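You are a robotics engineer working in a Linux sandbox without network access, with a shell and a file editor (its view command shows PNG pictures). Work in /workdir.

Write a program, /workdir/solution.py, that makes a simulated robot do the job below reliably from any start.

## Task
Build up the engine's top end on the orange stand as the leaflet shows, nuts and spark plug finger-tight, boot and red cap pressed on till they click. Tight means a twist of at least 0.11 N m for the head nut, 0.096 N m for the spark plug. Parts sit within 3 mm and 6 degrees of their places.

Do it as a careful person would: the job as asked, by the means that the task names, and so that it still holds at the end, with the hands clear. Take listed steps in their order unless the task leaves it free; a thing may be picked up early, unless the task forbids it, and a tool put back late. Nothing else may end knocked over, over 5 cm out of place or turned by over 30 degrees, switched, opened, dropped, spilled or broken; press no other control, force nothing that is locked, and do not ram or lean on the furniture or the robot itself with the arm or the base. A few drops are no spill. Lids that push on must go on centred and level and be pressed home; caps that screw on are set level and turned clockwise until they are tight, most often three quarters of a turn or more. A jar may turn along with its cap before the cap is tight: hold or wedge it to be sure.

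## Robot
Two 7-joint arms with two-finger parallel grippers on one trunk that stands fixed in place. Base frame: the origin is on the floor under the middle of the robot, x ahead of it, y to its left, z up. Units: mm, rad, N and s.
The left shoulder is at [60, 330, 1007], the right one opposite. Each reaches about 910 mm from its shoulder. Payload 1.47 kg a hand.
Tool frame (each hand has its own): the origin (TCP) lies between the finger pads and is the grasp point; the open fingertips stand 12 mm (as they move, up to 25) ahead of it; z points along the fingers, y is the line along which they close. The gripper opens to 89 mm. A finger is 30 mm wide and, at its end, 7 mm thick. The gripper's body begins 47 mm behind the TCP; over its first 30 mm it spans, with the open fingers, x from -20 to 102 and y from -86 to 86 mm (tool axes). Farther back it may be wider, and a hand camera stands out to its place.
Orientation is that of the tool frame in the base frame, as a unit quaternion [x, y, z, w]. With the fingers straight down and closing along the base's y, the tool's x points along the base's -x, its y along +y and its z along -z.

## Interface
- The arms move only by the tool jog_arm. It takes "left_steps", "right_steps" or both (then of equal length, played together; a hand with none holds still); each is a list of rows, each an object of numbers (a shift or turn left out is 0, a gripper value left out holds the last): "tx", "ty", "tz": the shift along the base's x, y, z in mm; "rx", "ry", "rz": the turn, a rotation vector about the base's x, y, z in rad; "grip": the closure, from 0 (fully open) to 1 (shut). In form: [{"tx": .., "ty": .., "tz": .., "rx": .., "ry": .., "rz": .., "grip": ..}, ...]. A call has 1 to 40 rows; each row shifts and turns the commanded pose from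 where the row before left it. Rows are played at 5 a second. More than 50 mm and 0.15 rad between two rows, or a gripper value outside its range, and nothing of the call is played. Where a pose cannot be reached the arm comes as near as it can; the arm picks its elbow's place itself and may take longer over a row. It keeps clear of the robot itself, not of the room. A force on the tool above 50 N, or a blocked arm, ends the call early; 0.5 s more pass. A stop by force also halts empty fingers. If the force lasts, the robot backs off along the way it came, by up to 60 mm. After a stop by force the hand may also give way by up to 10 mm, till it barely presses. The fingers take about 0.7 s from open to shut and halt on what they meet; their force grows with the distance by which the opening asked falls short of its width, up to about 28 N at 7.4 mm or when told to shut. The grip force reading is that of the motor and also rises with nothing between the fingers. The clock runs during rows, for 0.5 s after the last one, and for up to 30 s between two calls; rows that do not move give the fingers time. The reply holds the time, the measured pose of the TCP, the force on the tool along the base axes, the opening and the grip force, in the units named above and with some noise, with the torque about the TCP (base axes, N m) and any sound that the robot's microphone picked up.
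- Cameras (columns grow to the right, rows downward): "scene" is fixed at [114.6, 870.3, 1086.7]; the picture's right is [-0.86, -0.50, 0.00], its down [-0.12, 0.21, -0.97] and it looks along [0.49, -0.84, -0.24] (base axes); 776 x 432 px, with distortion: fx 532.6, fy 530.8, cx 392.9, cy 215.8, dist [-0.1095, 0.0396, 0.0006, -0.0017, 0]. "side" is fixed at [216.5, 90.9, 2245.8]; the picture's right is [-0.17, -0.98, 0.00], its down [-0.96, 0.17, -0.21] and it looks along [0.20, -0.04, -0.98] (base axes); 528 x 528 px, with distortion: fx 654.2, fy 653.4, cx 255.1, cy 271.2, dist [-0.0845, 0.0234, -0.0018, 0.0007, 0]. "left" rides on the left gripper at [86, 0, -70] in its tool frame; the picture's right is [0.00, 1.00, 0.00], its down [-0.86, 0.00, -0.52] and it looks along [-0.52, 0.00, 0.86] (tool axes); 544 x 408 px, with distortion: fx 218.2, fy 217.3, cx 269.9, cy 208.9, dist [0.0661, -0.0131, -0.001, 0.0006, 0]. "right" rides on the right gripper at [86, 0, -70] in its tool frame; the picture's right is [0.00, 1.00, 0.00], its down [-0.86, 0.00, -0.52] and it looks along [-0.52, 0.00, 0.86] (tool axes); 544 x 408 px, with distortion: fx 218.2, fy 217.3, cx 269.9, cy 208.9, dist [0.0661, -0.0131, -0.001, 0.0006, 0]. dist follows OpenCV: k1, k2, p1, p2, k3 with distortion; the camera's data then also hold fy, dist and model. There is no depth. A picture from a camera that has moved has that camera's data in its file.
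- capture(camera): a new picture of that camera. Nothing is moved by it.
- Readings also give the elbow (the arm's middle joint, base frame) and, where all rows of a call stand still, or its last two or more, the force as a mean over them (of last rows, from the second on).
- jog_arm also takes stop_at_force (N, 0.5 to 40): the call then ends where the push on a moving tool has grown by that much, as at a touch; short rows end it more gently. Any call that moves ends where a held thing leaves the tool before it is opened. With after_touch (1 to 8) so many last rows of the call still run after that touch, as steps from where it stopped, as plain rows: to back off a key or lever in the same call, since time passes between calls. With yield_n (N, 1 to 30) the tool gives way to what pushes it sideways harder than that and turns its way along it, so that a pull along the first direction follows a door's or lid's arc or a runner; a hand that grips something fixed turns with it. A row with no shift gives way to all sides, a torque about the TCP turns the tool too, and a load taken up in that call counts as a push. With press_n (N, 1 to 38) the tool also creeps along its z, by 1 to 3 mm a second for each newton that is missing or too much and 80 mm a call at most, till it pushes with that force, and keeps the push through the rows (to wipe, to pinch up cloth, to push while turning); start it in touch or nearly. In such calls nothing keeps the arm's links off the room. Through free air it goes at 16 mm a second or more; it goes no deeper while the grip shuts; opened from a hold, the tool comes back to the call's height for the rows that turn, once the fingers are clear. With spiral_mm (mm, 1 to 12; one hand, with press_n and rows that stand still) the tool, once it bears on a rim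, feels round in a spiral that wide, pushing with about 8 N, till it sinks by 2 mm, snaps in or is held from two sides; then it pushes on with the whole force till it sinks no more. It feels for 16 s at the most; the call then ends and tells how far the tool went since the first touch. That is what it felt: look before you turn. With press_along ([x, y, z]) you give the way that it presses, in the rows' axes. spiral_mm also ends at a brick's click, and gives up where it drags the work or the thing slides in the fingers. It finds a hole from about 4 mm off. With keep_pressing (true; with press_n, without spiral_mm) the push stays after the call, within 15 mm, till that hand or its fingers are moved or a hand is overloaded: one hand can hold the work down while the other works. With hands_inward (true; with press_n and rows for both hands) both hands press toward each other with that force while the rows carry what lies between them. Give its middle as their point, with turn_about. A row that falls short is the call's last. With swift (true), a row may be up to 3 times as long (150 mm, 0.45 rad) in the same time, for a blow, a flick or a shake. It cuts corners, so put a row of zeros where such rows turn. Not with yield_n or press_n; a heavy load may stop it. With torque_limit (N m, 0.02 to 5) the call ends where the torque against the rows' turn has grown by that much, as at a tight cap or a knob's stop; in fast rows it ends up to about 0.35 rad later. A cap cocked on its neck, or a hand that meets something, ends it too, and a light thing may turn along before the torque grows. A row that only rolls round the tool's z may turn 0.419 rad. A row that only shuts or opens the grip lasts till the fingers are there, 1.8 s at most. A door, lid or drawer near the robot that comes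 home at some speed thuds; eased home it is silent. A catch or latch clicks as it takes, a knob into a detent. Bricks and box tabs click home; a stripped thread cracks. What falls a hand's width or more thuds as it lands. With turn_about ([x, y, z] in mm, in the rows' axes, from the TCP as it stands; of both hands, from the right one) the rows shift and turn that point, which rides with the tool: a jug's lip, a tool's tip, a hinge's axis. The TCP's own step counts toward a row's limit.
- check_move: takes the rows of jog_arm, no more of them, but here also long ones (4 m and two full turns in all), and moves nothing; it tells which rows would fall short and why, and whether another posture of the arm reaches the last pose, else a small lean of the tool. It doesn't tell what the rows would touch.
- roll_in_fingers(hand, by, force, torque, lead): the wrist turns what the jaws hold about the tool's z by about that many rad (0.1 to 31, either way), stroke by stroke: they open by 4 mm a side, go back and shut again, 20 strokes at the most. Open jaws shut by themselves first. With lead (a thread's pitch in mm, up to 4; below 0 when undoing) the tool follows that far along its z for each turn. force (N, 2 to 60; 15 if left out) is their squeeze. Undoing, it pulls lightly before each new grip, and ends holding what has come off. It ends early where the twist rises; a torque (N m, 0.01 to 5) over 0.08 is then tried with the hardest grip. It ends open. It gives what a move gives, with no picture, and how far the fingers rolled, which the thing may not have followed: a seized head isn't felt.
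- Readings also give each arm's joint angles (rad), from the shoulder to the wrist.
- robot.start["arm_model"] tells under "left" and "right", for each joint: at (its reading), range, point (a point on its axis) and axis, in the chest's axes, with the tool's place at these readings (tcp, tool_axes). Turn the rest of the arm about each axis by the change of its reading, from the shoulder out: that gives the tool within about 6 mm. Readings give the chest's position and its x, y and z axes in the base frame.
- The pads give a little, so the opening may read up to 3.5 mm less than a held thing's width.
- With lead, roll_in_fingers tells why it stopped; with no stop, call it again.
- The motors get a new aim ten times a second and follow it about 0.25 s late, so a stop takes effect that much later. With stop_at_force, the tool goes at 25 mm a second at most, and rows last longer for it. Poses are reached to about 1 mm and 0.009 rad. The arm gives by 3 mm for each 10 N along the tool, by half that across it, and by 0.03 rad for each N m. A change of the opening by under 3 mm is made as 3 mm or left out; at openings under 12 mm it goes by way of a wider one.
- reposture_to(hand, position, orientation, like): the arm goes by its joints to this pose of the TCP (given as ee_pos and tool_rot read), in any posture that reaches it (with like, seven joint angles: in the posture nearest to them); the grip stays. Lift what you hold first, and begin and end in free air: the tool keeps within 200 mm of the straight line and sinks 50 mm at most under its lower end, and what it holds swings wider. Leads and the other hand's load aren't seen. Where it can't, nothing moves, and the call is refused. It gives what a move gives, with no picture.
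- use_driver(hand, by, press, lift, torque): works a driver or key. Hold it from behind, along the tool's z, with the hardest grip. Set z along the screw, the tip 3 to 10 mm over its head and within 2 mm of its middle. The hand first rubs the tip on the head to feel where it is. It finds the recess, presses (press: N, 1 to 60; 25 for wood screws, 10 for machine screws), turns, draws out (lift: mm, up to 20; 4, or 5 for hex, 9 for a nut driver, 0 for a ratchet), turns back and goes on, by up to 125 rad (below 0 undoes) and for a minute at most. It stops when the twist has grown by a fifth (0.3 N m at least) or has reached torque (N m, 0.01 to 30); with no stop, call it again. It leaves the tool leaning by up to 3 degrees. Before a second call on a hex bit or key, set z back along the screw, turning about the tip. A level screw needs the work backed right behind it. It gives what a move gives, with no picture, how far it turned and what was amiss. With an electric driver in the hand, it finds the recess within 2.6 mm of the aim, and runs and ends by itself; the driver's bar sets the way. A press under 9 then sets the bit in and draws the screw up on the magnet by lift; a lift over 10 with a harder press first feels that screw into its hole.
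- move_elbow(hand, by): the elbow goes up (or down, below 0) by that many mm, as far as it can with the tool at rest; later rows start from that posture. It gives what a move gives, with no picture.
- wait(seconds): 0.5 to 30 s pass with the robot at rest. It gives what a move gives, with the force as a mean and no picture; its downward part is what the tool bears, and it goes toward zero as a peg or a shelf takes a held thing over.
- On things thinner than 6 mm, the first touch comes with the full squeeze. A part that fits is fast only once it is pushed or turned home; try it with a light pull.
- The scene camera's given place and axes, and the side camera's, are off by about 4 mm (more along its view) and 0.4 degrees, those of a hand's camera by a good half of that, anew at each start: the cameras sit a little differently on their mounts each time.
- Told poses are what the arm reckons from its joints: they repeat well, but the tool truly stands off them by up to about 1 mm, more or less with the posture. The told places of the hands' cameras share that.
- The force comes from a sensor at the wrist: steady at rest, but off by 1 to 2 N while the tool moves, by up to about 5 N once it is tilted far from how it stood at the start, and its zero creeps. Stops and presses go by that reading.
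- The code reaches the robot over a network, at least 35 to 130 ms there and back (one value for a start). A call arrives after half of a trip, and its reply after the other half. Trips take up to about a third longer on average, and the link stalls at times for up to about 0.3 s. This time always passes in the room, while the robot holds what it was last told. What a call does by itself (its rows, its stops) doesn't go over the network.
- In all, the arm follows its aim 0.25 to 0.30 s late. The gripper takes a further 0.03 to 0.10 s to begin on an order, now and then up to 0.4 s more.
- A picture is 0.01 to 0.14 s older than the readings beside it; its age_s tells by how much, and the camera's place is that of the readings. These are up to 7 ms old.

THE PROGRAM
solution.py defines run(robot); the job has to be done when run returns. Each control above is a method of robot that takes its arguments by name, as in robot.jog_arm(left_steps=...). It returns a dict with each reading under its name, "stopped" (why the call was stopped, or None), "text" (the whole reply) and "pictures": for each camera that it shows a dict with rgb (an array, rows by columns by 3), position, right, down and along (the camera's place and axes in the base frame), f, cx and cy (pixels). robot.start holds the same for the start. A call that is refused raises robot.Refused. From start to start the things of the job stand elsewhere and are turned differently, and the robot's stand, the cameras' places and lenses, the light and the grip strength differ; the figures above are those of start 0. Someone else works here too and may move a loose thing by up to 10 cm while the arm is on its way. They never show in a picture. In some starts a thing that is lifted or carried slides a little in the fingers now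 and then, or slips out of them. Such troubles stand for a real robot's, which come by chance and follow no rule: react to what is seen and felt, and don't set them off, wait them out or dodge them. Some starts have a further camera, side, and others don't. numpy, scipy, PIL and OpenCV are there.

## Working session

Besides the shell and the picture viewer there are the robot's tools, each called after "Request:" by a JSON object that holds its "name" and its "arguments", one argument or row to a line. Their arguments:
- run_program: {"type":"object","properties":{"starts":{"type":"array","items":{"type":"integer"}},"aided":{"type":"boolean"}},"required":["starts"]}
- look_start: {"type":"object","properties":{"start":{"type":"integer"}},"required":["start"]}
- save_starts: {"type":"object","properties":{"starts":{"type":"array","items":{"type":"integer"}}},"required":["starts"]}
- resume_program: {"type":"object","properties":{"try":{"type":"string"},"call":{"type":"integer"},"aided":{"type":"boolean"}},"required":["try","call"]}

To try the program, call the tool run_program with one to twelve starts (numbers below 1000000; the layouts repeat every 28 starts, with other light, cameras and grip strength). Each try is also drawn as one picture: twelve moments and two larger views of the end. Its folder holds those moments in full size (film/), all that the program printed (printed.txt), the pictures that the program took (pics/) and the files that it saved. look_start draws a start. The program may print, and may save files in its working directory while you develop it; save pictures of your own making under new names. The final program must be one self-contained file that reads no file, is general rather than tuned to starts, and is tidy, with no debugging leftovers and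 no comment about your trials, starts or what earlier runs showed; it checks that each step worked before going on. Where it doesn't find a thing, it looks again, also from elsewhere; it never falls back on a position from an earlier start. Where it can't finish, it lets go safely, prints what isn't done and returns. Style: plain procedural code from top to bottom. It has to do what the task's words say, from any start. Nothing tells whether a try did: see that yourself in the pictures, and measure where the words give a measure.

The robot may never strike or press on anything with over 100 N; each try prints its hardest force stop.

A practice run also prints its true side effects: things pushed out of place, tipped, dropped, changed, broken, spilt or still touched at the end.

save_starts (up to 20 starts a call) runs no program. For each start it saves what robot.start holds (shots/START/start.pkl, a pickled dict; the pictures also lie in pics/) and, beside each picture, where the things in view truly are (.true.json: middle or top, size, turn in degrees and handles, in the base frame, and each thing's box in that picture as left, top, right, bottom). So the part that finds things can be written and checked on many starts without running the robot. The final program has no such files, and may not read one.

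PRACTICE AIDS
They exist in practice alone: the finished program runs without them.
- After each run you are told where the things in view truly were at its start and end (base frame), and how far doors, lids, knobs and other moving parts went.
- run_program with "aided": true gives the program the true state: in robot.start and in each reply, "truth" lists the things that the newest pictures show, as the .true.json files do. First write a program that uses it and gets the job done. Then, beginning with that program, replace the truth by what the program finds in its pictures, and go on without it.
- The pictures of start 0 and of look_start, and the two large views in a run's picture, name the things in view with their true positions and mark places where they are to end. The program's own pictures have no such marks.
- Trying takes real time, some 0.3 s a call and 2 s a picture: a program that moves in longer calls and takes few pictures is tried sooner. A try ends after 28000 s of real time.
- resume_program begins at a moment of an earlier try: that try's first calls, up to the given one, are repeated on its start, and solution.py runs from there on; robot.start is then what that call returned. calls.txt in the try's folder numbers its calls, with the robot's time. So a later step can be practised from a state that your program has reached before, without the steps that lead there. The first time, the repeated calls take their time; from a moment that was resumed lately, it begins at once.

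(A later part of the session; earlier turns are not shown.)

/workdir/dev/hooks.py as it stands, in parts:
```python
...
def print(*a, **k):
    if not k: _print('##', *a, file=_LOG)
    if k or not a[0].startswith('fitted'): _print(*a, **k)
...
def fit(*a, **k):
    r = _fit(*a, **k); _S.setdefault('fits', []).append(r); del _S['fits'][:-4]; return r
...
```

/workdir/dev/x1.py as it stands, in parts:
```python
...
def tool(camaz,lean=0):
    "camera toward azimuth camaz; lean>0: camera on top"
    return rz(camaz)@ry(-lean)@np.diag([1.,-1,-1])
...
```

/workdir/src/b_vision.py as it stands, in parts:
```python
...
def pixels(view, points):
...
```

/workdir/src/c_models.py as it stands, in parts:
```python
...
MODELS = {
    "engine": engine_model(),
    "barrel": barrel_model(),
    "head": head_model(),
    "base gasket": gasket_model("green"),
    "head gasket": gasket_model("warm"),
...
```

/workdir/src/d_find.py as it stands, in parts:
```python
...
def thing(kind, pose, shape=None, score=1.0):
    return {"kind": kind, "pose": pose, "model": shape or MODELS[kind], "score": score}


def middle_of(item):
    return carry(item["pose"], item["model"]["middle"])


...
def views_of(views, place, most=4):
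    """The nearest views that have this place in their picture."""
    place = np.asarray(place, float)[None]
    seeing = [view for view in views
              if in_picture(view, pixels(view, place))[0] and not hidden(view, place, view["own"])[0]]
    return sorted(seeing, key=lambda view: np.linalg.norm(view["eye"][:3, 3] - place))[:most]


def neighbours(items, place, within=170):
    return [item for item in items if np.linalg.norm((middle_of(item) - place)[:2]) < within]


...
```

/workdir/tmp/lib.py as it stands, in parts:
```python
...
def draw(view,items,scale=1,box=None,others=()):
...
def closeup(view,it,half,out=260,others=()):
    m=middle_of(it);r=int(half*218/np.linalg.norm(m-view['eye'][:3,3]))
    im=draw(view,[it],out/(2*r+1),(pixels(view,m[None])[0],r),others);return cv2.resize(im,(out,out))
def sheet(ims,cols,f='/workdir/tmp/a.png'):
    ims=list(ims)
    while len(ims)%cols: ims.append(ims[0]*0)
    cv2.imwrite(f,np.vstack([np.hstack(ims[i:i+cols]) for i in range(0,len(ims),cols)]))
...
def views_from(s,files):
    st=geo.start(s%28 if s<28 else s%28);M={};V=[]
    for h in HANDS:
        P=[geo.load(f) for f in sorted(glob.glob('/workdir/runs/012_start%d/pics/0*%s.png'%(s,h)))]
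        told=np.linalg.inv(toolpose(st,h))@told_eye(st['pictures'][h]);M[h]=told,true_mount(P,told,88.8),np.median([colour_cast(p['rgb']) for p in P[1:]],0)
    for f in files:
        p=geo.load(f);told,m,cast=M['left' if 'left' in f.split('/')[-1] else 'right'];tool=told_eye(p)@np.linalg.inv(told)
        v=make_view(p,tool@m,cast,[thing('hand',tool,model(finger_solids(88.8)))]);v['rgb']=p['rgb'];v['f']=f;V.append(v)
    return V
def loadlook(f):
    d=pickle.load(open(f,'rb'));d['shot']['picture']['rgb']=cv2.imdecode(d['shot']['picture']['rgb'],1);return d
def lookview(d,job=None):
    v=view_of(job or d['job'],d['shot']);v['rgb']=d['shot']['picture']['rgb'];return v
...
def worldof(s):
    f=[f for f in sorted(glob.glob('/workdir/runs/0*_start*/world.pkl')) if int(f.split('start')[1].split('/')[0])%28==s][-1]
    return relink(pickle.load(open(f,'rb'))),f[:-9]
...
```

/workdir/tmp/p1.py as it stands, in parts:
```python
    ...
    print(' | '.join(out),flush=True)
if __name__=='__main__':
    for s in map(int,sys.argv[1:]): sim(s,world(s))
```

```bash
cd /workdir; sed -n '/SURVEY/,$p' runs/016_start0/log.txt | cut -c1-210 | head -190
```

```text
 SURVEY [678.   -9.3 741.8] az-84.1 tilt0.0 44.6
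    barrel 0.89 [712.3 172.2 779. ] az-90.0 tilt0.1
    head 0.80 [ 709.3 -202.9  761.6] az93.4 tilt0.1
    base gasket 0.84 [715.3 317.2 757.1] az-0.1 tilt0.6
    head gasket 0.74 [ 759.4 -411.7  751.8] az52.7 tilt12.0
    cap 0.90 [625.5 194.3 756.1] az3.9 tilt2.8
    boot 0.90 [614.7 126.  757.9] az108.2 tilt89.7
    nut 0.78 [ 501.2 -270.   755.9] az130.9 tilt87.3
    nut 0.74 [ 651.4 -386.8  755.8] az145.1 tilt89.3
    nut 0.71 [ 488.9 -161.4  756.4] az-150.7 tilt88.9
    nut 0.67 [ 712.8 -271.1  756.1] az-97.1 tilt90.1
    plug 0.45 [612.1 294.9 758.2] az18.5 tilt90.3
    washer 0.95 [ 604.1 -239.2  757.6] az-0.0 tilt1.1
    washer 0.94 [ 611.1 -359.   757.8] az0.0 tilt1.1
    washer 0.91 [ 607.4 -299.1  758. ] az-0.0 tilt0.9
    washer 0.85 [ 600.5 -179.2  757.5] az0.0 tilt0.4
    dowel 0.49 [787.1 122.4 757.5] az-0.0 tilt0.1
    dowel 0.45 [542.1 399.1 748.4] az0.0 tilt0.1
    dowel 0.41 [516.4  86.4 748.8] az-0.0 tilt0.0
    dowel 0.39 [490.1 398.4 749.9] az0.0 tilt0.0
 SLIDE_STAND
  .60 r j11 [677.8  -9.9 939.3] ln10 tw-22 F [-0.4, -0.2, 0.7] Mz 0.01 op 61.9 J [-0.2  1.1  0.5] 
  look 12 ['slide_stand']
  engine 0.78 [677.5  -9.  741.8] az-83.9 tilt0.0 raw [677.5  -9.  741.3] az-83.9 tilt0.0
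  .61 r j1 [677.6  -8.9 940. ] ln10 tw-22 F [-0.2, 0.1, 0.8] Mz -0.02 op 61.9 J [-0.2  1.1  0.5] 
  .66 r j20 [677.8  -9.4 861.7] ln10 tw-22 F [-0.2, -0.1, 0.7] Mz -0.01 op 61.9 J [-0.3  1.   0.5] 
  .67 r j1 [677.5  -9.1 862. ] ln10 tw-22 F [-0.2, -0.5, 0.8] Mz 0.3 op 46.8 J [-0.3  1.   0.5] 
  .70 r j7 [632.6 -33.2 861.6] ln10 tw-22 F [10.3, 5.3, 0.3] Mz -0.03 op 46.8 J [-0.3  0.8  0.6] 
  .70 r j1 [632.6 -33.3 861.7] ln10 tw-22 F [3.6, 1.7, 0.5] Mz 0.14 op 46.8 J [-0.3  0.8  0.6] 
  .73 r j8 [631.8 -34.1 939.8] ln10 tw-22 F [-0.4, 0.0, 0.6] Mz -0.01 op 61.5 J [-0.2  1.   0.5] 
  look 13 ['slide_stand']
  engine 0.78 [633.5 -33.6 741.8] az-84.2 tilt0.0 raw [633.6 -33.5 741.4] az-84.2 tilt0.0
 STEP 0 cap t 72.8 real 124
  plan cap left c1.5 [628.6 194.4 775.7] op45 w31
  .78 r j14 [ 389.8 -400.4 1027.3] ln0 tw12 F [-0.1, -0.1, 0.0] Mz 0.01 op 61.5 J [-0.   1.3 -0.2] 
  .81 l j13 [628.5 194.  835.6] ln1 tw17 F [0.2, -0.1, -0.2] Mz -0.01 op 44.7 J [-0.2  0.9  0.5] 
   look 14 ['look_again']
  again cap 0.78 [625.3 194.4 756.4] az3.1 tilt4.4 d [-0.3  0.2  0.3] 
  plan cap left c1.4 [625.3 194.5 775.5] op45 w31
  .82 l j1 [625.7 194.7 835.7] ln0 tw16 F [-0.1, -0.1, -0.1] Mz 0.0 op 44.7 J [-0.2  0.9  0.4] 
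  .85 l j10 [625.9 195.1 799.4] ln0 tw16 F [-0.2, 0.0, -0.1] Mz 0.0 op 44.7 J [-0.3  0.8  0.5] 
   look 15 ['look_again']
  again cap 0.86 [625.5 194.4 756.3] az-0.7 tilt5.3 d [ 0.3 -0.1 -0.1] 
  plan cap left c1.4 [625.5 194.3 775.6] op45 w31
  .86 l j1 [624.8 194.  797.6] ln0 tw13 F [0.1, 0.3, 0.0] Mz -0.01 op 44.7 J [-0.3  0.8  0.4] 
  .87 l j1 [626.1 194.6 797.7] ln0 tw13 F [0.0, -0.1, -0.2] Mz -0.01 op 44.7 J [-0.3  0.8  0.4] 
  .88 l j1 [625.1 194.2 797.5] ln0 tw13 F [0.1, -0.1, 0.0] Mz -0.01 op 44.7 J [-0.3  0.8  0.4] 
  .90 l j6 [625.3 193.8 775.3] ln0 tw13 F [-0.2, 0.0, -0.1] Mz 0.0 op 44.7 J [-0.3  0.8  0.4] 
  .91 l j1 [625.4 193.9 775.4] ln0 tw13 F [-0.1, 0.0, -0.1] Mz 0.0 op 30.9 J [-0.3  0.8  0.4] 
  .92 l j4 [625.2 194.5 821.5] ln0 tw13 F [-0.2, 0.0, -0.5] Mz -0.01 op 30.9 J [-0.3  0.9  0.4] 
  .96 l j13 [558.7 -41.6 851.2] ln6 tw42 F [0.1, 0.2, -0.1] Mz -0.01 op 30.9 J [-0.4  0.9  1. ] 
  look 16 ['line_up']
  load 0.52>0.58 d [-1.9 -0.   1.8] a1.0  [560.8 -41.5 832.3] 
  engine 0.73 [633.5 -33.8 741.8] az-84.3 tilt0.0 raw [633.6 -33.8 741.1] az-84.3 tilt0.1
  .97 l j1 [559.5 -41.  849.5] ln6 tw43 F [-0.2, -0.1, -0.1] Mz 0.0 op 30.9 J [-0.4  0.9  1. ] 
  .98 l j1 [558.8 -41.7 849.5] ln5 tw42 F [-0.1, 0.2, -0.2] Mz 0.0 op 30.9 J [-0.4  0.9  1. ] 
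  lower to 832.8 drop 0.0
   .100 l j5 [559.3 -41.2 831.9] ln5 tw42 F [0.0, 0.5, 3.1] Mz 0.0 op 30.9 J [-0.4  0.9  1. ] 
  lowered True
  .102 l j7 [558.9 -41.  880.5] ln5 tw42 F [0.0, 0.0, -0.1] Mz 0.0 op 37.6 J [-0.4  1.   1. ] 
  look 17 ['check_seat']
  engine 0.74 [633.1 -33.8 741.8] az-84.3 tilt0.0 raw [633.3 -33.7 741. ] az-84.3 tilt0.1
  seen cap ['0.87/1.00', '0.57/1.00'] (array([-0.3, -0.2, -2.1]), 'az-84.6 tilt0.5') 
## fitted: cap
 STEP 1 dowel t 101.8 real 171
  plan dowel left c3.6 [789.9 117.6 778.8] op26 w12
  plan dowel left c2.7 [542.1 411.1 767.9] op26 w12
  .106 l j15 [541.8 411.2 828.3] ln0 tw80 F [0.1, -0.1, 0.0] Mz -0.01 op 25.6 J [-0.   0.7  1.4] 
   look 18 ['look_again']
  again dowel 0.60 [541.7 398.9 748. ] az-1.4 tilt2.2 d [-0.4 -0.2 -0.4] T[542. 400. 748.] y127 t0
  plan dowel left c3.6 [542.  410.9 768. ] op26 w12
  .108 l j1 [541.8 411.  828.3] ln0 tw79 F [-0.1, -0.2, -0.2] Mz -0.01 op 25.6 J [-0.   0.7  1.4] 
  .110 l j10 [542.3 411.2 792. ] ln0 tw79 F [0.0, 0.1, -0.1] Mz -0.01 op 25.6 J [-0.   0.6  1.4] 
   look 19 ['look_again']
  again dowel 0.65 [541.6 398.8 748.4] az-2.7 tilt1.7 d [-0.1 -0.1  0.4] T[542. 400. 748.] y127 t0
  plan dowel left c3.6 [542.2 410.8 767.9] op26 w12
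  .112 l j1 [541.7 410.  789.9] ln1 tw78 F [-0.1, -0.2, -0.4] Mz -0.01 op 25.6 J [-0.   0.6  1.4] 
  .112 l j1 [542.3 411.4 789.6] ln0 tw77 F [0.0, 0.0, 0.0] Mz -0.01 op 25.6 J [-0.   0.6  1.4] 
  .113 l j1 [543.  410.5 790. ] ln0 tw78 F [-0.1, -0.1, -0.2] Mz -0.01 op 25.6 J [-0.   0.6  1.4] 
  .114 l j1 [541.7 410.9 790. ] ln0 tw78 F [0.0, -0.2, -0.1] Mz 0.0 op 25.6 J [-0.   0.6  1.4] 
  .116 l j6 [541.9 410.8 767.7] ln0 tw78 F [-0.4, -0.1, -0.1] Mz -0.01 op 25.6 J [-0.   0.6  1.4] 
  .118 l j1 [541.9 410.8 767.7] ln0 tw78 F [-0.4, -0.2, -0.2] Mz 0.0 op 12.0 J [-0.   0.6  1.4] 
  .119 l j4 [541.2 410.7 814.1] ln0 tw78 F [0.0, 0.0, -0.7] Mz 0.01 op 12.0 J [-0.   0.7  1.4] 
  .127 l j34 [595.4 -74.4 945.6] ln2 tw-107 F [-0.3, 0.1, 0.1] Mz -0.01 op 12.0 J [-0.5  1.5 -1.7] 
  look 20 ['line_up']
  load 0.20>0.43 d [-2.1 -0.3  3.5] a4.5 taken [606.5 -66.8 922.4] T[604. -69. 925.] y-105 t2
  engine 0.75 [633.2 -35.1 741.8] az-84.7 tilt0.0 raw [633.3 -35.3 741.5] az-84.7 tilt0.0
  .129 l j5 [591.7 -78.9 946.4] ln3 tw-107 F [0.0, -0.3, -0.5] Mz -0.01 op 12.0 J [-0.6  1.4 -1.6] 
  look 21 ['line_up']
  load 0.20>0.49 d [-3.   0.1  1.5] a3.7 taken [606.9 -68.5 923. ] T[602. -72. 927.] y-105 t3
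  engine 0.77 [633.4 -35.  741.8] az-84.7 tilt0.0 raw [633.5 -35.1 741.5] az-84.7 tilt0.0
  .130 l j1 [588.8 -81.1 945. ] ln6 tw-107 F [0.0, -0.2, -0.1] Mz -0.01 op 12.0 J [-0.6  1.4 -1.6] 
  .131 l j1 [588.6 -81.2 944.8] ln6 tw-107 F [0.1, -0.1, -0.2] Mz -0.01 op 12.0 J [-0.6  1.4 -1.6] 
  lower to 840.1 drop 50.6
   .133 l j14 [588.1 -81.3 932.9] ln6 tw-107 F [0.0, -0.1, 0.5] Mz 0.0 op 12.0 J [-0.6  1.4 -1.6] stopped in row 5 (left hand): FORCE
   .134 l j11 [588.1 -81.6 932.9] ln6 tw-107 F [0.0, -0.3, 0.5] Mz 0.0 op 12.0 J [-0.6  1.4 -1.6] stopped in row 3 (left hand): FORCE
   .144 l j3 [585.8 -83.1 852.9] ln6 tw-106 F [-0.2, -0.4, 0.0] Mz 0.0 op 12.0 J [-0.7  1.2 -1.5] the left tool went since the first touch: [-2.4, -1.3, -79.9]
  lowered True
  .147 l j9 [585.1 -82.9 926.9] ln6 tw-106 F [-0.1, -0.3, -0.2] Mz 0.0 op 18.9 J [-0.6  1.4 -1.6] 
  look 22 ['check_seat']
  engine 0.76 [633.1 -35.2 741.8] az-84.8 tilt0.0 raw [633.2 -35.4 741.6] az-84.8 tilt0.1
  seen dowel ['0.34/0.35', '0.47/0.61'] (array([0.3, 0.1, 7.5]), 'az-84.8 tilt1.7') T[472. -61. 746.] y-99 t90
  .152 l j21 [553.7 -23.2 947.9] ln31 tw18 F [-0.1, -0.2, -0.1] Mz 0.01 op 88.8 J [-0.6  0.4  0.8] 
  look 23 ['check_seat']
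  engine 0.79 [633.9 -33.6 741.8] az-84.2 tilt0.0 raw [634.1 -33.5 741.7] az-84.2 tilt0.1
  seen dowel ['0.35/0.36', '0.47/0.61'] (array([0.3, 0. , 5.4]), 'az-84.2 tilt1.0') T[472. -61. 746.] y-99 t90
  .155 l j6 [597.4  35.5 949.1] ln31 tw15 F [-0.1, -0.2, -0.2] Mz 0.0 op 88.8 J [-0.5  0.4  0.7] 
  look 24 ['check_seat']
  engine 0.77 [633.6 -33.4 741.8] az-84.3 tilt0.0 raw [634.  -33.4 741.6] az-84.3 tilt0.1
  seen dowel ['0.36/0.36', '0.43/0.61'] (array([ 0.4, -0.2,  5.9]), 'az-84.3 tilt0.8') T[472. -61. 746.] y-99 t90
## the dowel isn't seen in its place; trying again
  plan dowel left c3.5 [789.9 117.6 778.8] op26 w12
  plan dowel right c5.3 [601.5 -73.5 847.9] op26 w12
  plan dowel left c3.7 [516.4  74.4 767.9] op26 w12
  plan dowel left c2.4 [484.1 408.8 767.9] op26 w12
  .159 l j14 [484.6 408.9 827.6] ln0 tw-71 F [0.0, -0.2, -0.1] Mz 0.0 op 25.6 J [-0.   0.7 -1.2] 
   look 25 ['look_again']
  again dowel 0.70 [490.3 399.4 749.8] az1.3 tilt0.0 d [ 0.2  1.  -0. ] T[490. 400. 748.] y176 t0
  plan dowel left c2.3 [484.1 409.7 767.9] op26 w12
  .160 l j1 [483.7 409.6 827.5] ln1 tw-69 F [-0.1, -0.2, 0.0] Mz -0.01 op 25.6 J [-0.   0.7 -1.2] 
  .163 l j9 [483.8 409.9 791.9] ln1 tw-69 F [-0.1, -0.4, 0.0] Mz -0.01 op 25.6 J [-0.   0.6 -1.2] 
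   look 26 ['look_again']
  again dowel 0.65 [490.4 399.6 749.8] az-1.6 tilt0.0 d [ 0.1  0.2 -0. ] T[490. 400. 748.] y176 t0
  plan dowel left c2.3 [484.7 410.2 767.9] op26 w12
  .164 l j1 [484.4 409.7 790. ] ln0 tw-72 F [0.0, 0.0, -0.1] Mz 0.0 op 25.6 J [-0.   0.6 -1.2] 
  .165 l j1 [485.6 410.3 789.9] ln0 tw-72 F [-0.1, -0.1, 0.0] Mz 0.0 op 25.6 J [-0.   0.6 -1.2] 
  .166 l j1 [483.8 410.7 789.9] ln0 tw-73 F [-0.2, -0.2, 0.0] Mz -0.01 op 25.6 J [-0.   0.6 -1.2] 
  .167 l j1 [484.3 410.2 789.7] ln0 tw-72 F [-0.2, 0.0, -0.1] Mz -0.01 op 25.6 J [-0.   0.6 -1.2] 
  .169 l j6 [484.5 409.6 767.4] ln0 tw-72 F [-0.2, 0.1, 0.3] Mz 0.0 op 25.6 J [-0.1  0.5 -1.2] 
  .170 l j1 [484.4 409.6 767.2] ln0 tw-72 F [0.0, 0.1, 0.2] Mz 0.0 op 11.5 J [-0.1  0.5 -1.2] 
  .171 l j4 [484.6 409.8 813.7] ln0 tw-72 F [-0.1, 0.1, -0.3] Mz -0.01 op 11.5 J [-0.   0.6 -1.2] 
  .175 l j16 [605.  -55.9 942.7] ln0 tw-49 F [0.2, -0.2, 0.3] Mz 0.01 op 11.5 J [-0.3  1.4 -0.7] 
  look 27 ['line_up']
  load 0.38>0.75 d [-1.4  0.3  2.6] a1.0 taken [605.7 -66.1 922.6] T[606. -67. 922.] y153 t0
  engine 0.80 [633.5 -34.  741.8] az-84.3 tilt0.0 raw [633.6 -34.1 741.3] az-84.3 tilt0.1
  .176 l j1 [603.8 -58.9 942.3] ln1 tw-49 F [0.2, 0.4, 0.1] Mz 0.0 op 11.5 J [-0.3  1.4 -0.7] 
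  .177 l j1 [604.2 -58.9 942.9] ln1 tw-49 F [0.0, 0.0, -0.1] Mz 0.0 op 11.5 J [-0.3  1.4 -0.7] 
  .178 l j1 [603.7 -58.2 942.6] ln1 tw-49 F [-0.1, 0.0, 0.0] Mz -0.01 op 11.5 J [-0.3  1.4 -0.7] 
  .179 l j1 [604.3 -58.6 942.6] ln1 tw-49 F [-0.3, -0.1, -0.3] Mz -0.01 op 11.5 J [-0.3  1.4 -0.7] 
  lower to 837.8 drop 60.6
   .181 l j12 [604.2 -58.5 932.6] ln1 tw-49 F [0.0, 0.0, 0.0] Mz 0.0 op 11.5 J [-0.3  1.3 -0.7] stopped in row 5 (left hand): FORCE
   .182 l j9 [603.9 -58.4 932.1] ln1 tw-49 F [-0.5, 0.6, 0.1] Mz -0.01 op 11.5 J [-0.3  1.3 -0.7] stopped in row 2 (left hand): FORCE
   .193 l j3 [602.8 -58.1 882.9] ln1 tw-48 F [0.2, -0.3, 0.8] Mz 0.1 op 11.5 J [-0.3  1.2 -0.7] the left tool went since the first touch: [-1.1, 0.2, -1.4] | stopped in row 3 (left hand): it sank and bears agai
  lowered True
  .196 l j9 [602.4 -58.5 956.6] ln1 tw-48 F [-0.3, 0.1, -0.2] Mz -0.01 op 18.9 J [-0.3  1.4 -0.7] 
  look 28 ['check_seat']
  engine 0.85 [634.1 -34.  741.8] az-84.3 tilt0.0 raw [634.5 -34.2 741.3] az-84.3 tilt0.1
  seen dowel ['0.00/0.00', '0.47/0.55'] (array([ 0.2, -0.4,  6.4]), 'az-84.2 tilt0.3') T[605. -68. 816.] y158 t0
  .199 l j14 [553.7 -22.1 947.7] ln31 tw18 F [-0.1, 0.2, -0.1] Mz -0.02 op 88.8 J [-0.5  0.4  0.7] 
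  look 29 ['check_seat']
  engine 0.80 [633.5 -33.6 741.8] az-84.1 tilt0.0 raw [633.7 -33.6 741.7] az-84.1 tilt0.1
  seen dowel ['0.00/0.00', '0.40/0.32'] (array([-0.1,  0.3,  5.2]), 'az-84.1 tilt0.3') T[605. -68. 816.] y158 t0
  .202 l j6 [596.6  35.9 949.4] ln31 tw15 F [-0.3, 0.1, -0.1] Mz -0.02 op 88.8 J [-0.4  0.4  0.6] 
  look 30 ['check_seat']
  engine 0.78 [633.6 -33.1 741.8] az-84.3 tilt0.0 raw [633.8 -33.1 741.6] az-84.3 tilt0.1
  seen dowel ['0.00/0.00', '0.37/0.32'] (array([-0.1,  0.3,  4.8]), 'az-84.3 tilt0.3') T[605. -68. 816.] y158 t0
## the dowel isn't seen in its place; trying again
  plan dowel left c3.5 [789.9 117.6 778.8] op26 w12
  plan dowel None
  plan dowel left c3.7 [516.4  74.4 767.9] op26 w12
  plan dowel None
  .206 l j12 [790.2 117.2 839. ] ln15 tw-44 F [-0.2, 0.3, 0.1] Mz 0.0 op 26.5 J [-0.1  1.1 -0.8] 
   look 31 ['look_again']
  again dowel 0.62 [787.4 122.2 757.2] az0.1 tilt1.0 d [ 0.2 -0.3 -0.3] T[787. 122. 757.] y-152 t0
  plan dowel None
  plan dowel None
## the dowel can't be taken as it lies; trying again
  plan dowel None
  plan dowel None
  plan dowel left c3.6 [516.4  74.4 767.9] op26 w12
  plan dowel None
  .210 l j12 [516.1  74.2 828.3] ln0 tw-60 F [-0.2, 0.2, -0.1] Mz 0.0 op 26.5 J [-0.2  0.8 -0.9] 
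   look 32 ['look_again']
  again dowel 0.54 [515.4  86.3 747.6] az2.4 tilt3.3 d [-1.  -0.1 -1.2] T[515.  86. 748.] y27 t0
  plan dowel left c4.4 [516.3  77.5 772.5] op26 w12
  .212 l j2 [516.5  77.6 828.1] ln8 tw-59 F [-0.3, 0.3, -0.1] Mz -0.01 op 26.5 J [-0.1  0.7 -1. ] 
  .214 l j8 [517.3  77.5 796.1] ln8 tw-59 F [0.0, 0.2, 0.2] Mz -0.01 op 26.5 J [-0.1  0.6 -1. ] 
   look 33 ['look_again']
  again dowel 0.63 [515.1  85.  749.8] az1.8 tilt0.0 d [-0.3 -1.3  2.3] T[515.  86. 748.] y27 t0
  plan dowel left c3.3 [515.5  73.  767.9] op26 w12
  .215 l j2 [515.3  74.1 789.8] ln0 tw-59 F [-0.2, 0.1, -0.2] Mz 0.0 op 26.5 J [-0.3  0.7 -0.8] 
  .216 l j1 [515.6  72.3 789.7] ln0 tw-59 F [-0.5, 0.1, 0.0] Mz 0.0 op 26.5 J [-0.3  0.7 -0.8] 
  .217 l j1 [515.1  73.1 790. ] ln0 tw-59 F [-0.8, 0.0, 0.0] Mz -0.03 op 26.5 J [-0.3  0.7 -0.8] 
  .219 l j6 [514.8  72.5 768.2] ln0 tw-59 F [-0.3, 0.2, -0.1] Mz 0.0 op 26.5 J [-0.3  0.7 -0.8] 
  .220 l j1 [514.8  72.5 768.1] ln0 tw-59 F [-0.3, 0.3, -0.1] Mz -0.01 op 12.0 J [-0.3  0.7 -0.8] 
  .222 l j4 [515.1  73.3 814. ] ln0 tw-59 F [-0.2, 0.6, 0.2] Mz -0.01 op 12.0 J [-0.2  0.8 -0.9] 
  .225 l j13 [595.2 -75.7 943.2] ln0 tw-107 F [-0.3, 0.4, 0.1] Mz 0.0 op 12.0 J [-0.4  1.4 -1.7] 
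  look 34 ['line_up']
  load 0.32>0.49 d [-3.3 -0.2  3.7] a0.6 taken [608.2 -66.5 921.2] T[606. -68. 923.] y-28 t0
  engine 0.79 [632.9 -35.4 741.8] az-84.7 tilt0.0 raw [633.  -35.5 741.4] az-84.7 tilt0.0
```

```bash
cd /workdir; cat > tmp/v.py <<'EOF'
from lib import *
# v.py RUN [half=30] looks... : close-ups (raw / overlay) of what each look was for
def focus(d):
    job=d['job'];why=d['why'][-1];hand=d['shot']['hand'];tool=d['shot']['own'][0]['pose']
    if why=='look_again': it=d['item'];return dict(it,model=MODELS[it['kind']]),[]
    if job['load']: return dict(job['load'],pose=tool@job['load']['pose']),[]
    t=job['to do'][0];return thing(t['kind'],job['engine']['pose']@t['seat']),[job['engine']]
if __name__=='__main__':
    run='/workdir/runs/'+sys.argv[1];A=[];B=[];half=30
    for a in sys.argv[2:]:
        if a[0]=='h': half=int(a[1:]);continue
        if '_' in a: run='/workdir/runs/'+a;continue
        d=loadlook(run+'/look%03d.pkl'%int(a));v=lookview(d);it,oth=focus(d)
        b=closeup(v,it,half,240,oth);r=int(half*218/np.linalg.norm(middle_of(it)-v['eye'][:3,3]))
        A.append(cv2.resize(draw(v,[],240/(2*r+1),(pixels(v,middle_of(it)[None])[0],r)),(240,240)));cv2.putText(A[-1],a,(3,14),0,.5,(0,255,255));B.append(b)
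    n=min(len(A),6);ims=[]
    for i in range(0,len(A),n):
        pad=[A[0]*0]*(n-len(A[i:i+n]));ims+=A[i:i+n]+pad+B[i:i+n]+pad
    sheet(ims,n)
EOF
cd tmp; python v.py 016_start0 h25 20 27 34 28 29 22
```

```text
(no output)
```

View /workdir/tmp/a.png

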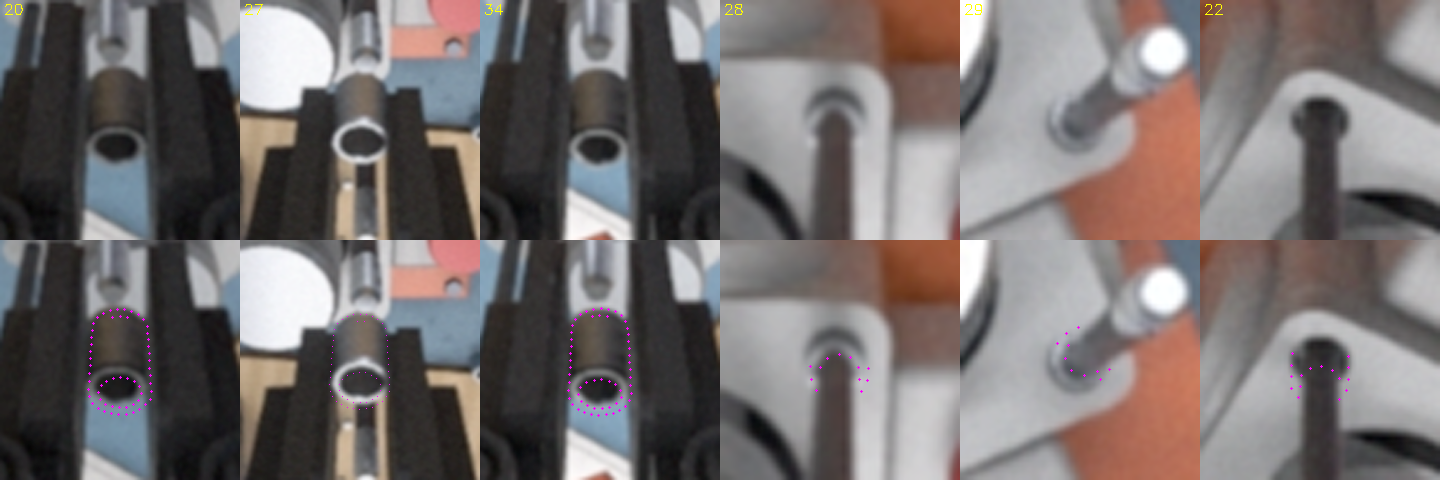

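```bash
cd /workdir/tmp; cat > z1.py <<'EOF'
from lib import *
def sviews(d,job):
    V=[]
    for f in sorted(glob.glob(d+'look*.pkl')):
        L=loadlook(f)
        if L['why'][-1] not in('sweep','find_stand'): break
        V.append(lookview(L,job))
    return V
if __name__=='__main__':
  for s in range(13):
    job,d=worldof(s);V=sviews(d,job);e=job['engine'];M=MODELS['engine'];out=[]
    out.append(e['pose'][2,3])
    for edges in (M['edges'][:1],M['edges'][1:2],M['edges'][2:]):
        out.append(fit(dict(M,edges=edges),e['pose'],V,[4,4,4,.05,.05,3],spans=(4,3,2,2))[0][2,3])
    for b in job['boards']:
        out.append(fit(dict(b['model'],edges=b['model']['edges'][:1]),b['pose'],V,[3,3,4,.05,.05,2],[e]+job['parts'],spans=(4,3,2,2))[0][2,3])
    o2=[]
    for it in job['parts']:
        if it['kind'] in('barrel','head','base gasket','washer'):
            z=fit(it['model'],it['pose'],views_of(V,middle_of(it),6),[3,3,4,5,5,3],neighbours([o for o in job['parts']+[e] if o is not it],middle_of(it)),spans=(3,2,2))[0][2,3]
            o2.append(z-(757 if it['kind'] in('base gasket','washer') else 749))
    print(s,(np.array(out)-740).round(1),np.array(o2).round(1))
EOF
OMP_NUM_THREADS=1 python z1.py
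```

```text
0 [ 1.8  2.4  0.2  0.3 -0.2 -0. ] [ 0.2 -0.2 -0.7 -0.2 -0.1  0.2 -0.3]
1 [1.7 3.2 0.6 0.6 0.3 1.1] [-0.1 -0.2 -1.3 -0.4 -0.2  0.1  0.5]
2 [-0.1  1.  -0.2 -0.2 -0.6 -1.2] [-0.2 -1.7 -0.6 -0.9 -1.  -1.3 -1.5]
3 [ 0.8  2.   0.   0.1 -0.7  0.4] [ -0.2  -0.5 -10.4   0.2   0.    0.2   0.1]
4 [ 1.1  1.4 -0.7 -0.5 -0.4 -0.9] [-0.5 -1.4 -1.3 -0.8 -0.7 -0.9 -0.5]
5 [ 1.3  1.7 -0.3  0.6  0.1 -0.3] [-1.2 -0.9  0.3 -0.5 -0.3 -0.3 -0.5]
6 [-0.3  1.7 -0.5 -1.2 -0.6  0. ] [-0.3  1.  -3.1  0.5  0.3  0.1 -1.2]
7 [ 0.5  0.6  0.3  0.3 -0.6 -1.4] [-0.  -2.5 -0.7 -1.8 -1.2 -0.7 -1.7]
8 [ 1.5  2.1  0.1  0.1 -0.4  0.5] [-0.1 -1.1 -0.5 -0.6 -0.3 -2.2 -0.2]
9 [-0.1  1.9 -0.  -0.3 -0.6  0.3] [-0.1 -0.3 -3.3  0.2 -0.9 -0.8 -7.8]
10 [ 2.1  2.2  0.6  0.4  0.1 -0. ] [ 0.6 -0.5 -2.6 -0.5 -0.3 -0.2 -0.3]
11 [-0.1  0.9 -0.3 -0.2 -0.6 -0.3] [ 0.  -0.7 -1.5 -1.3 -1.1  0.1 -0.8]
12 [ 1.4  2.1  1.   0.4 -0.3  0.8] [ 0.5 -0.2 -0.2 -0.6 -0.1 -0.9  0.4]
```

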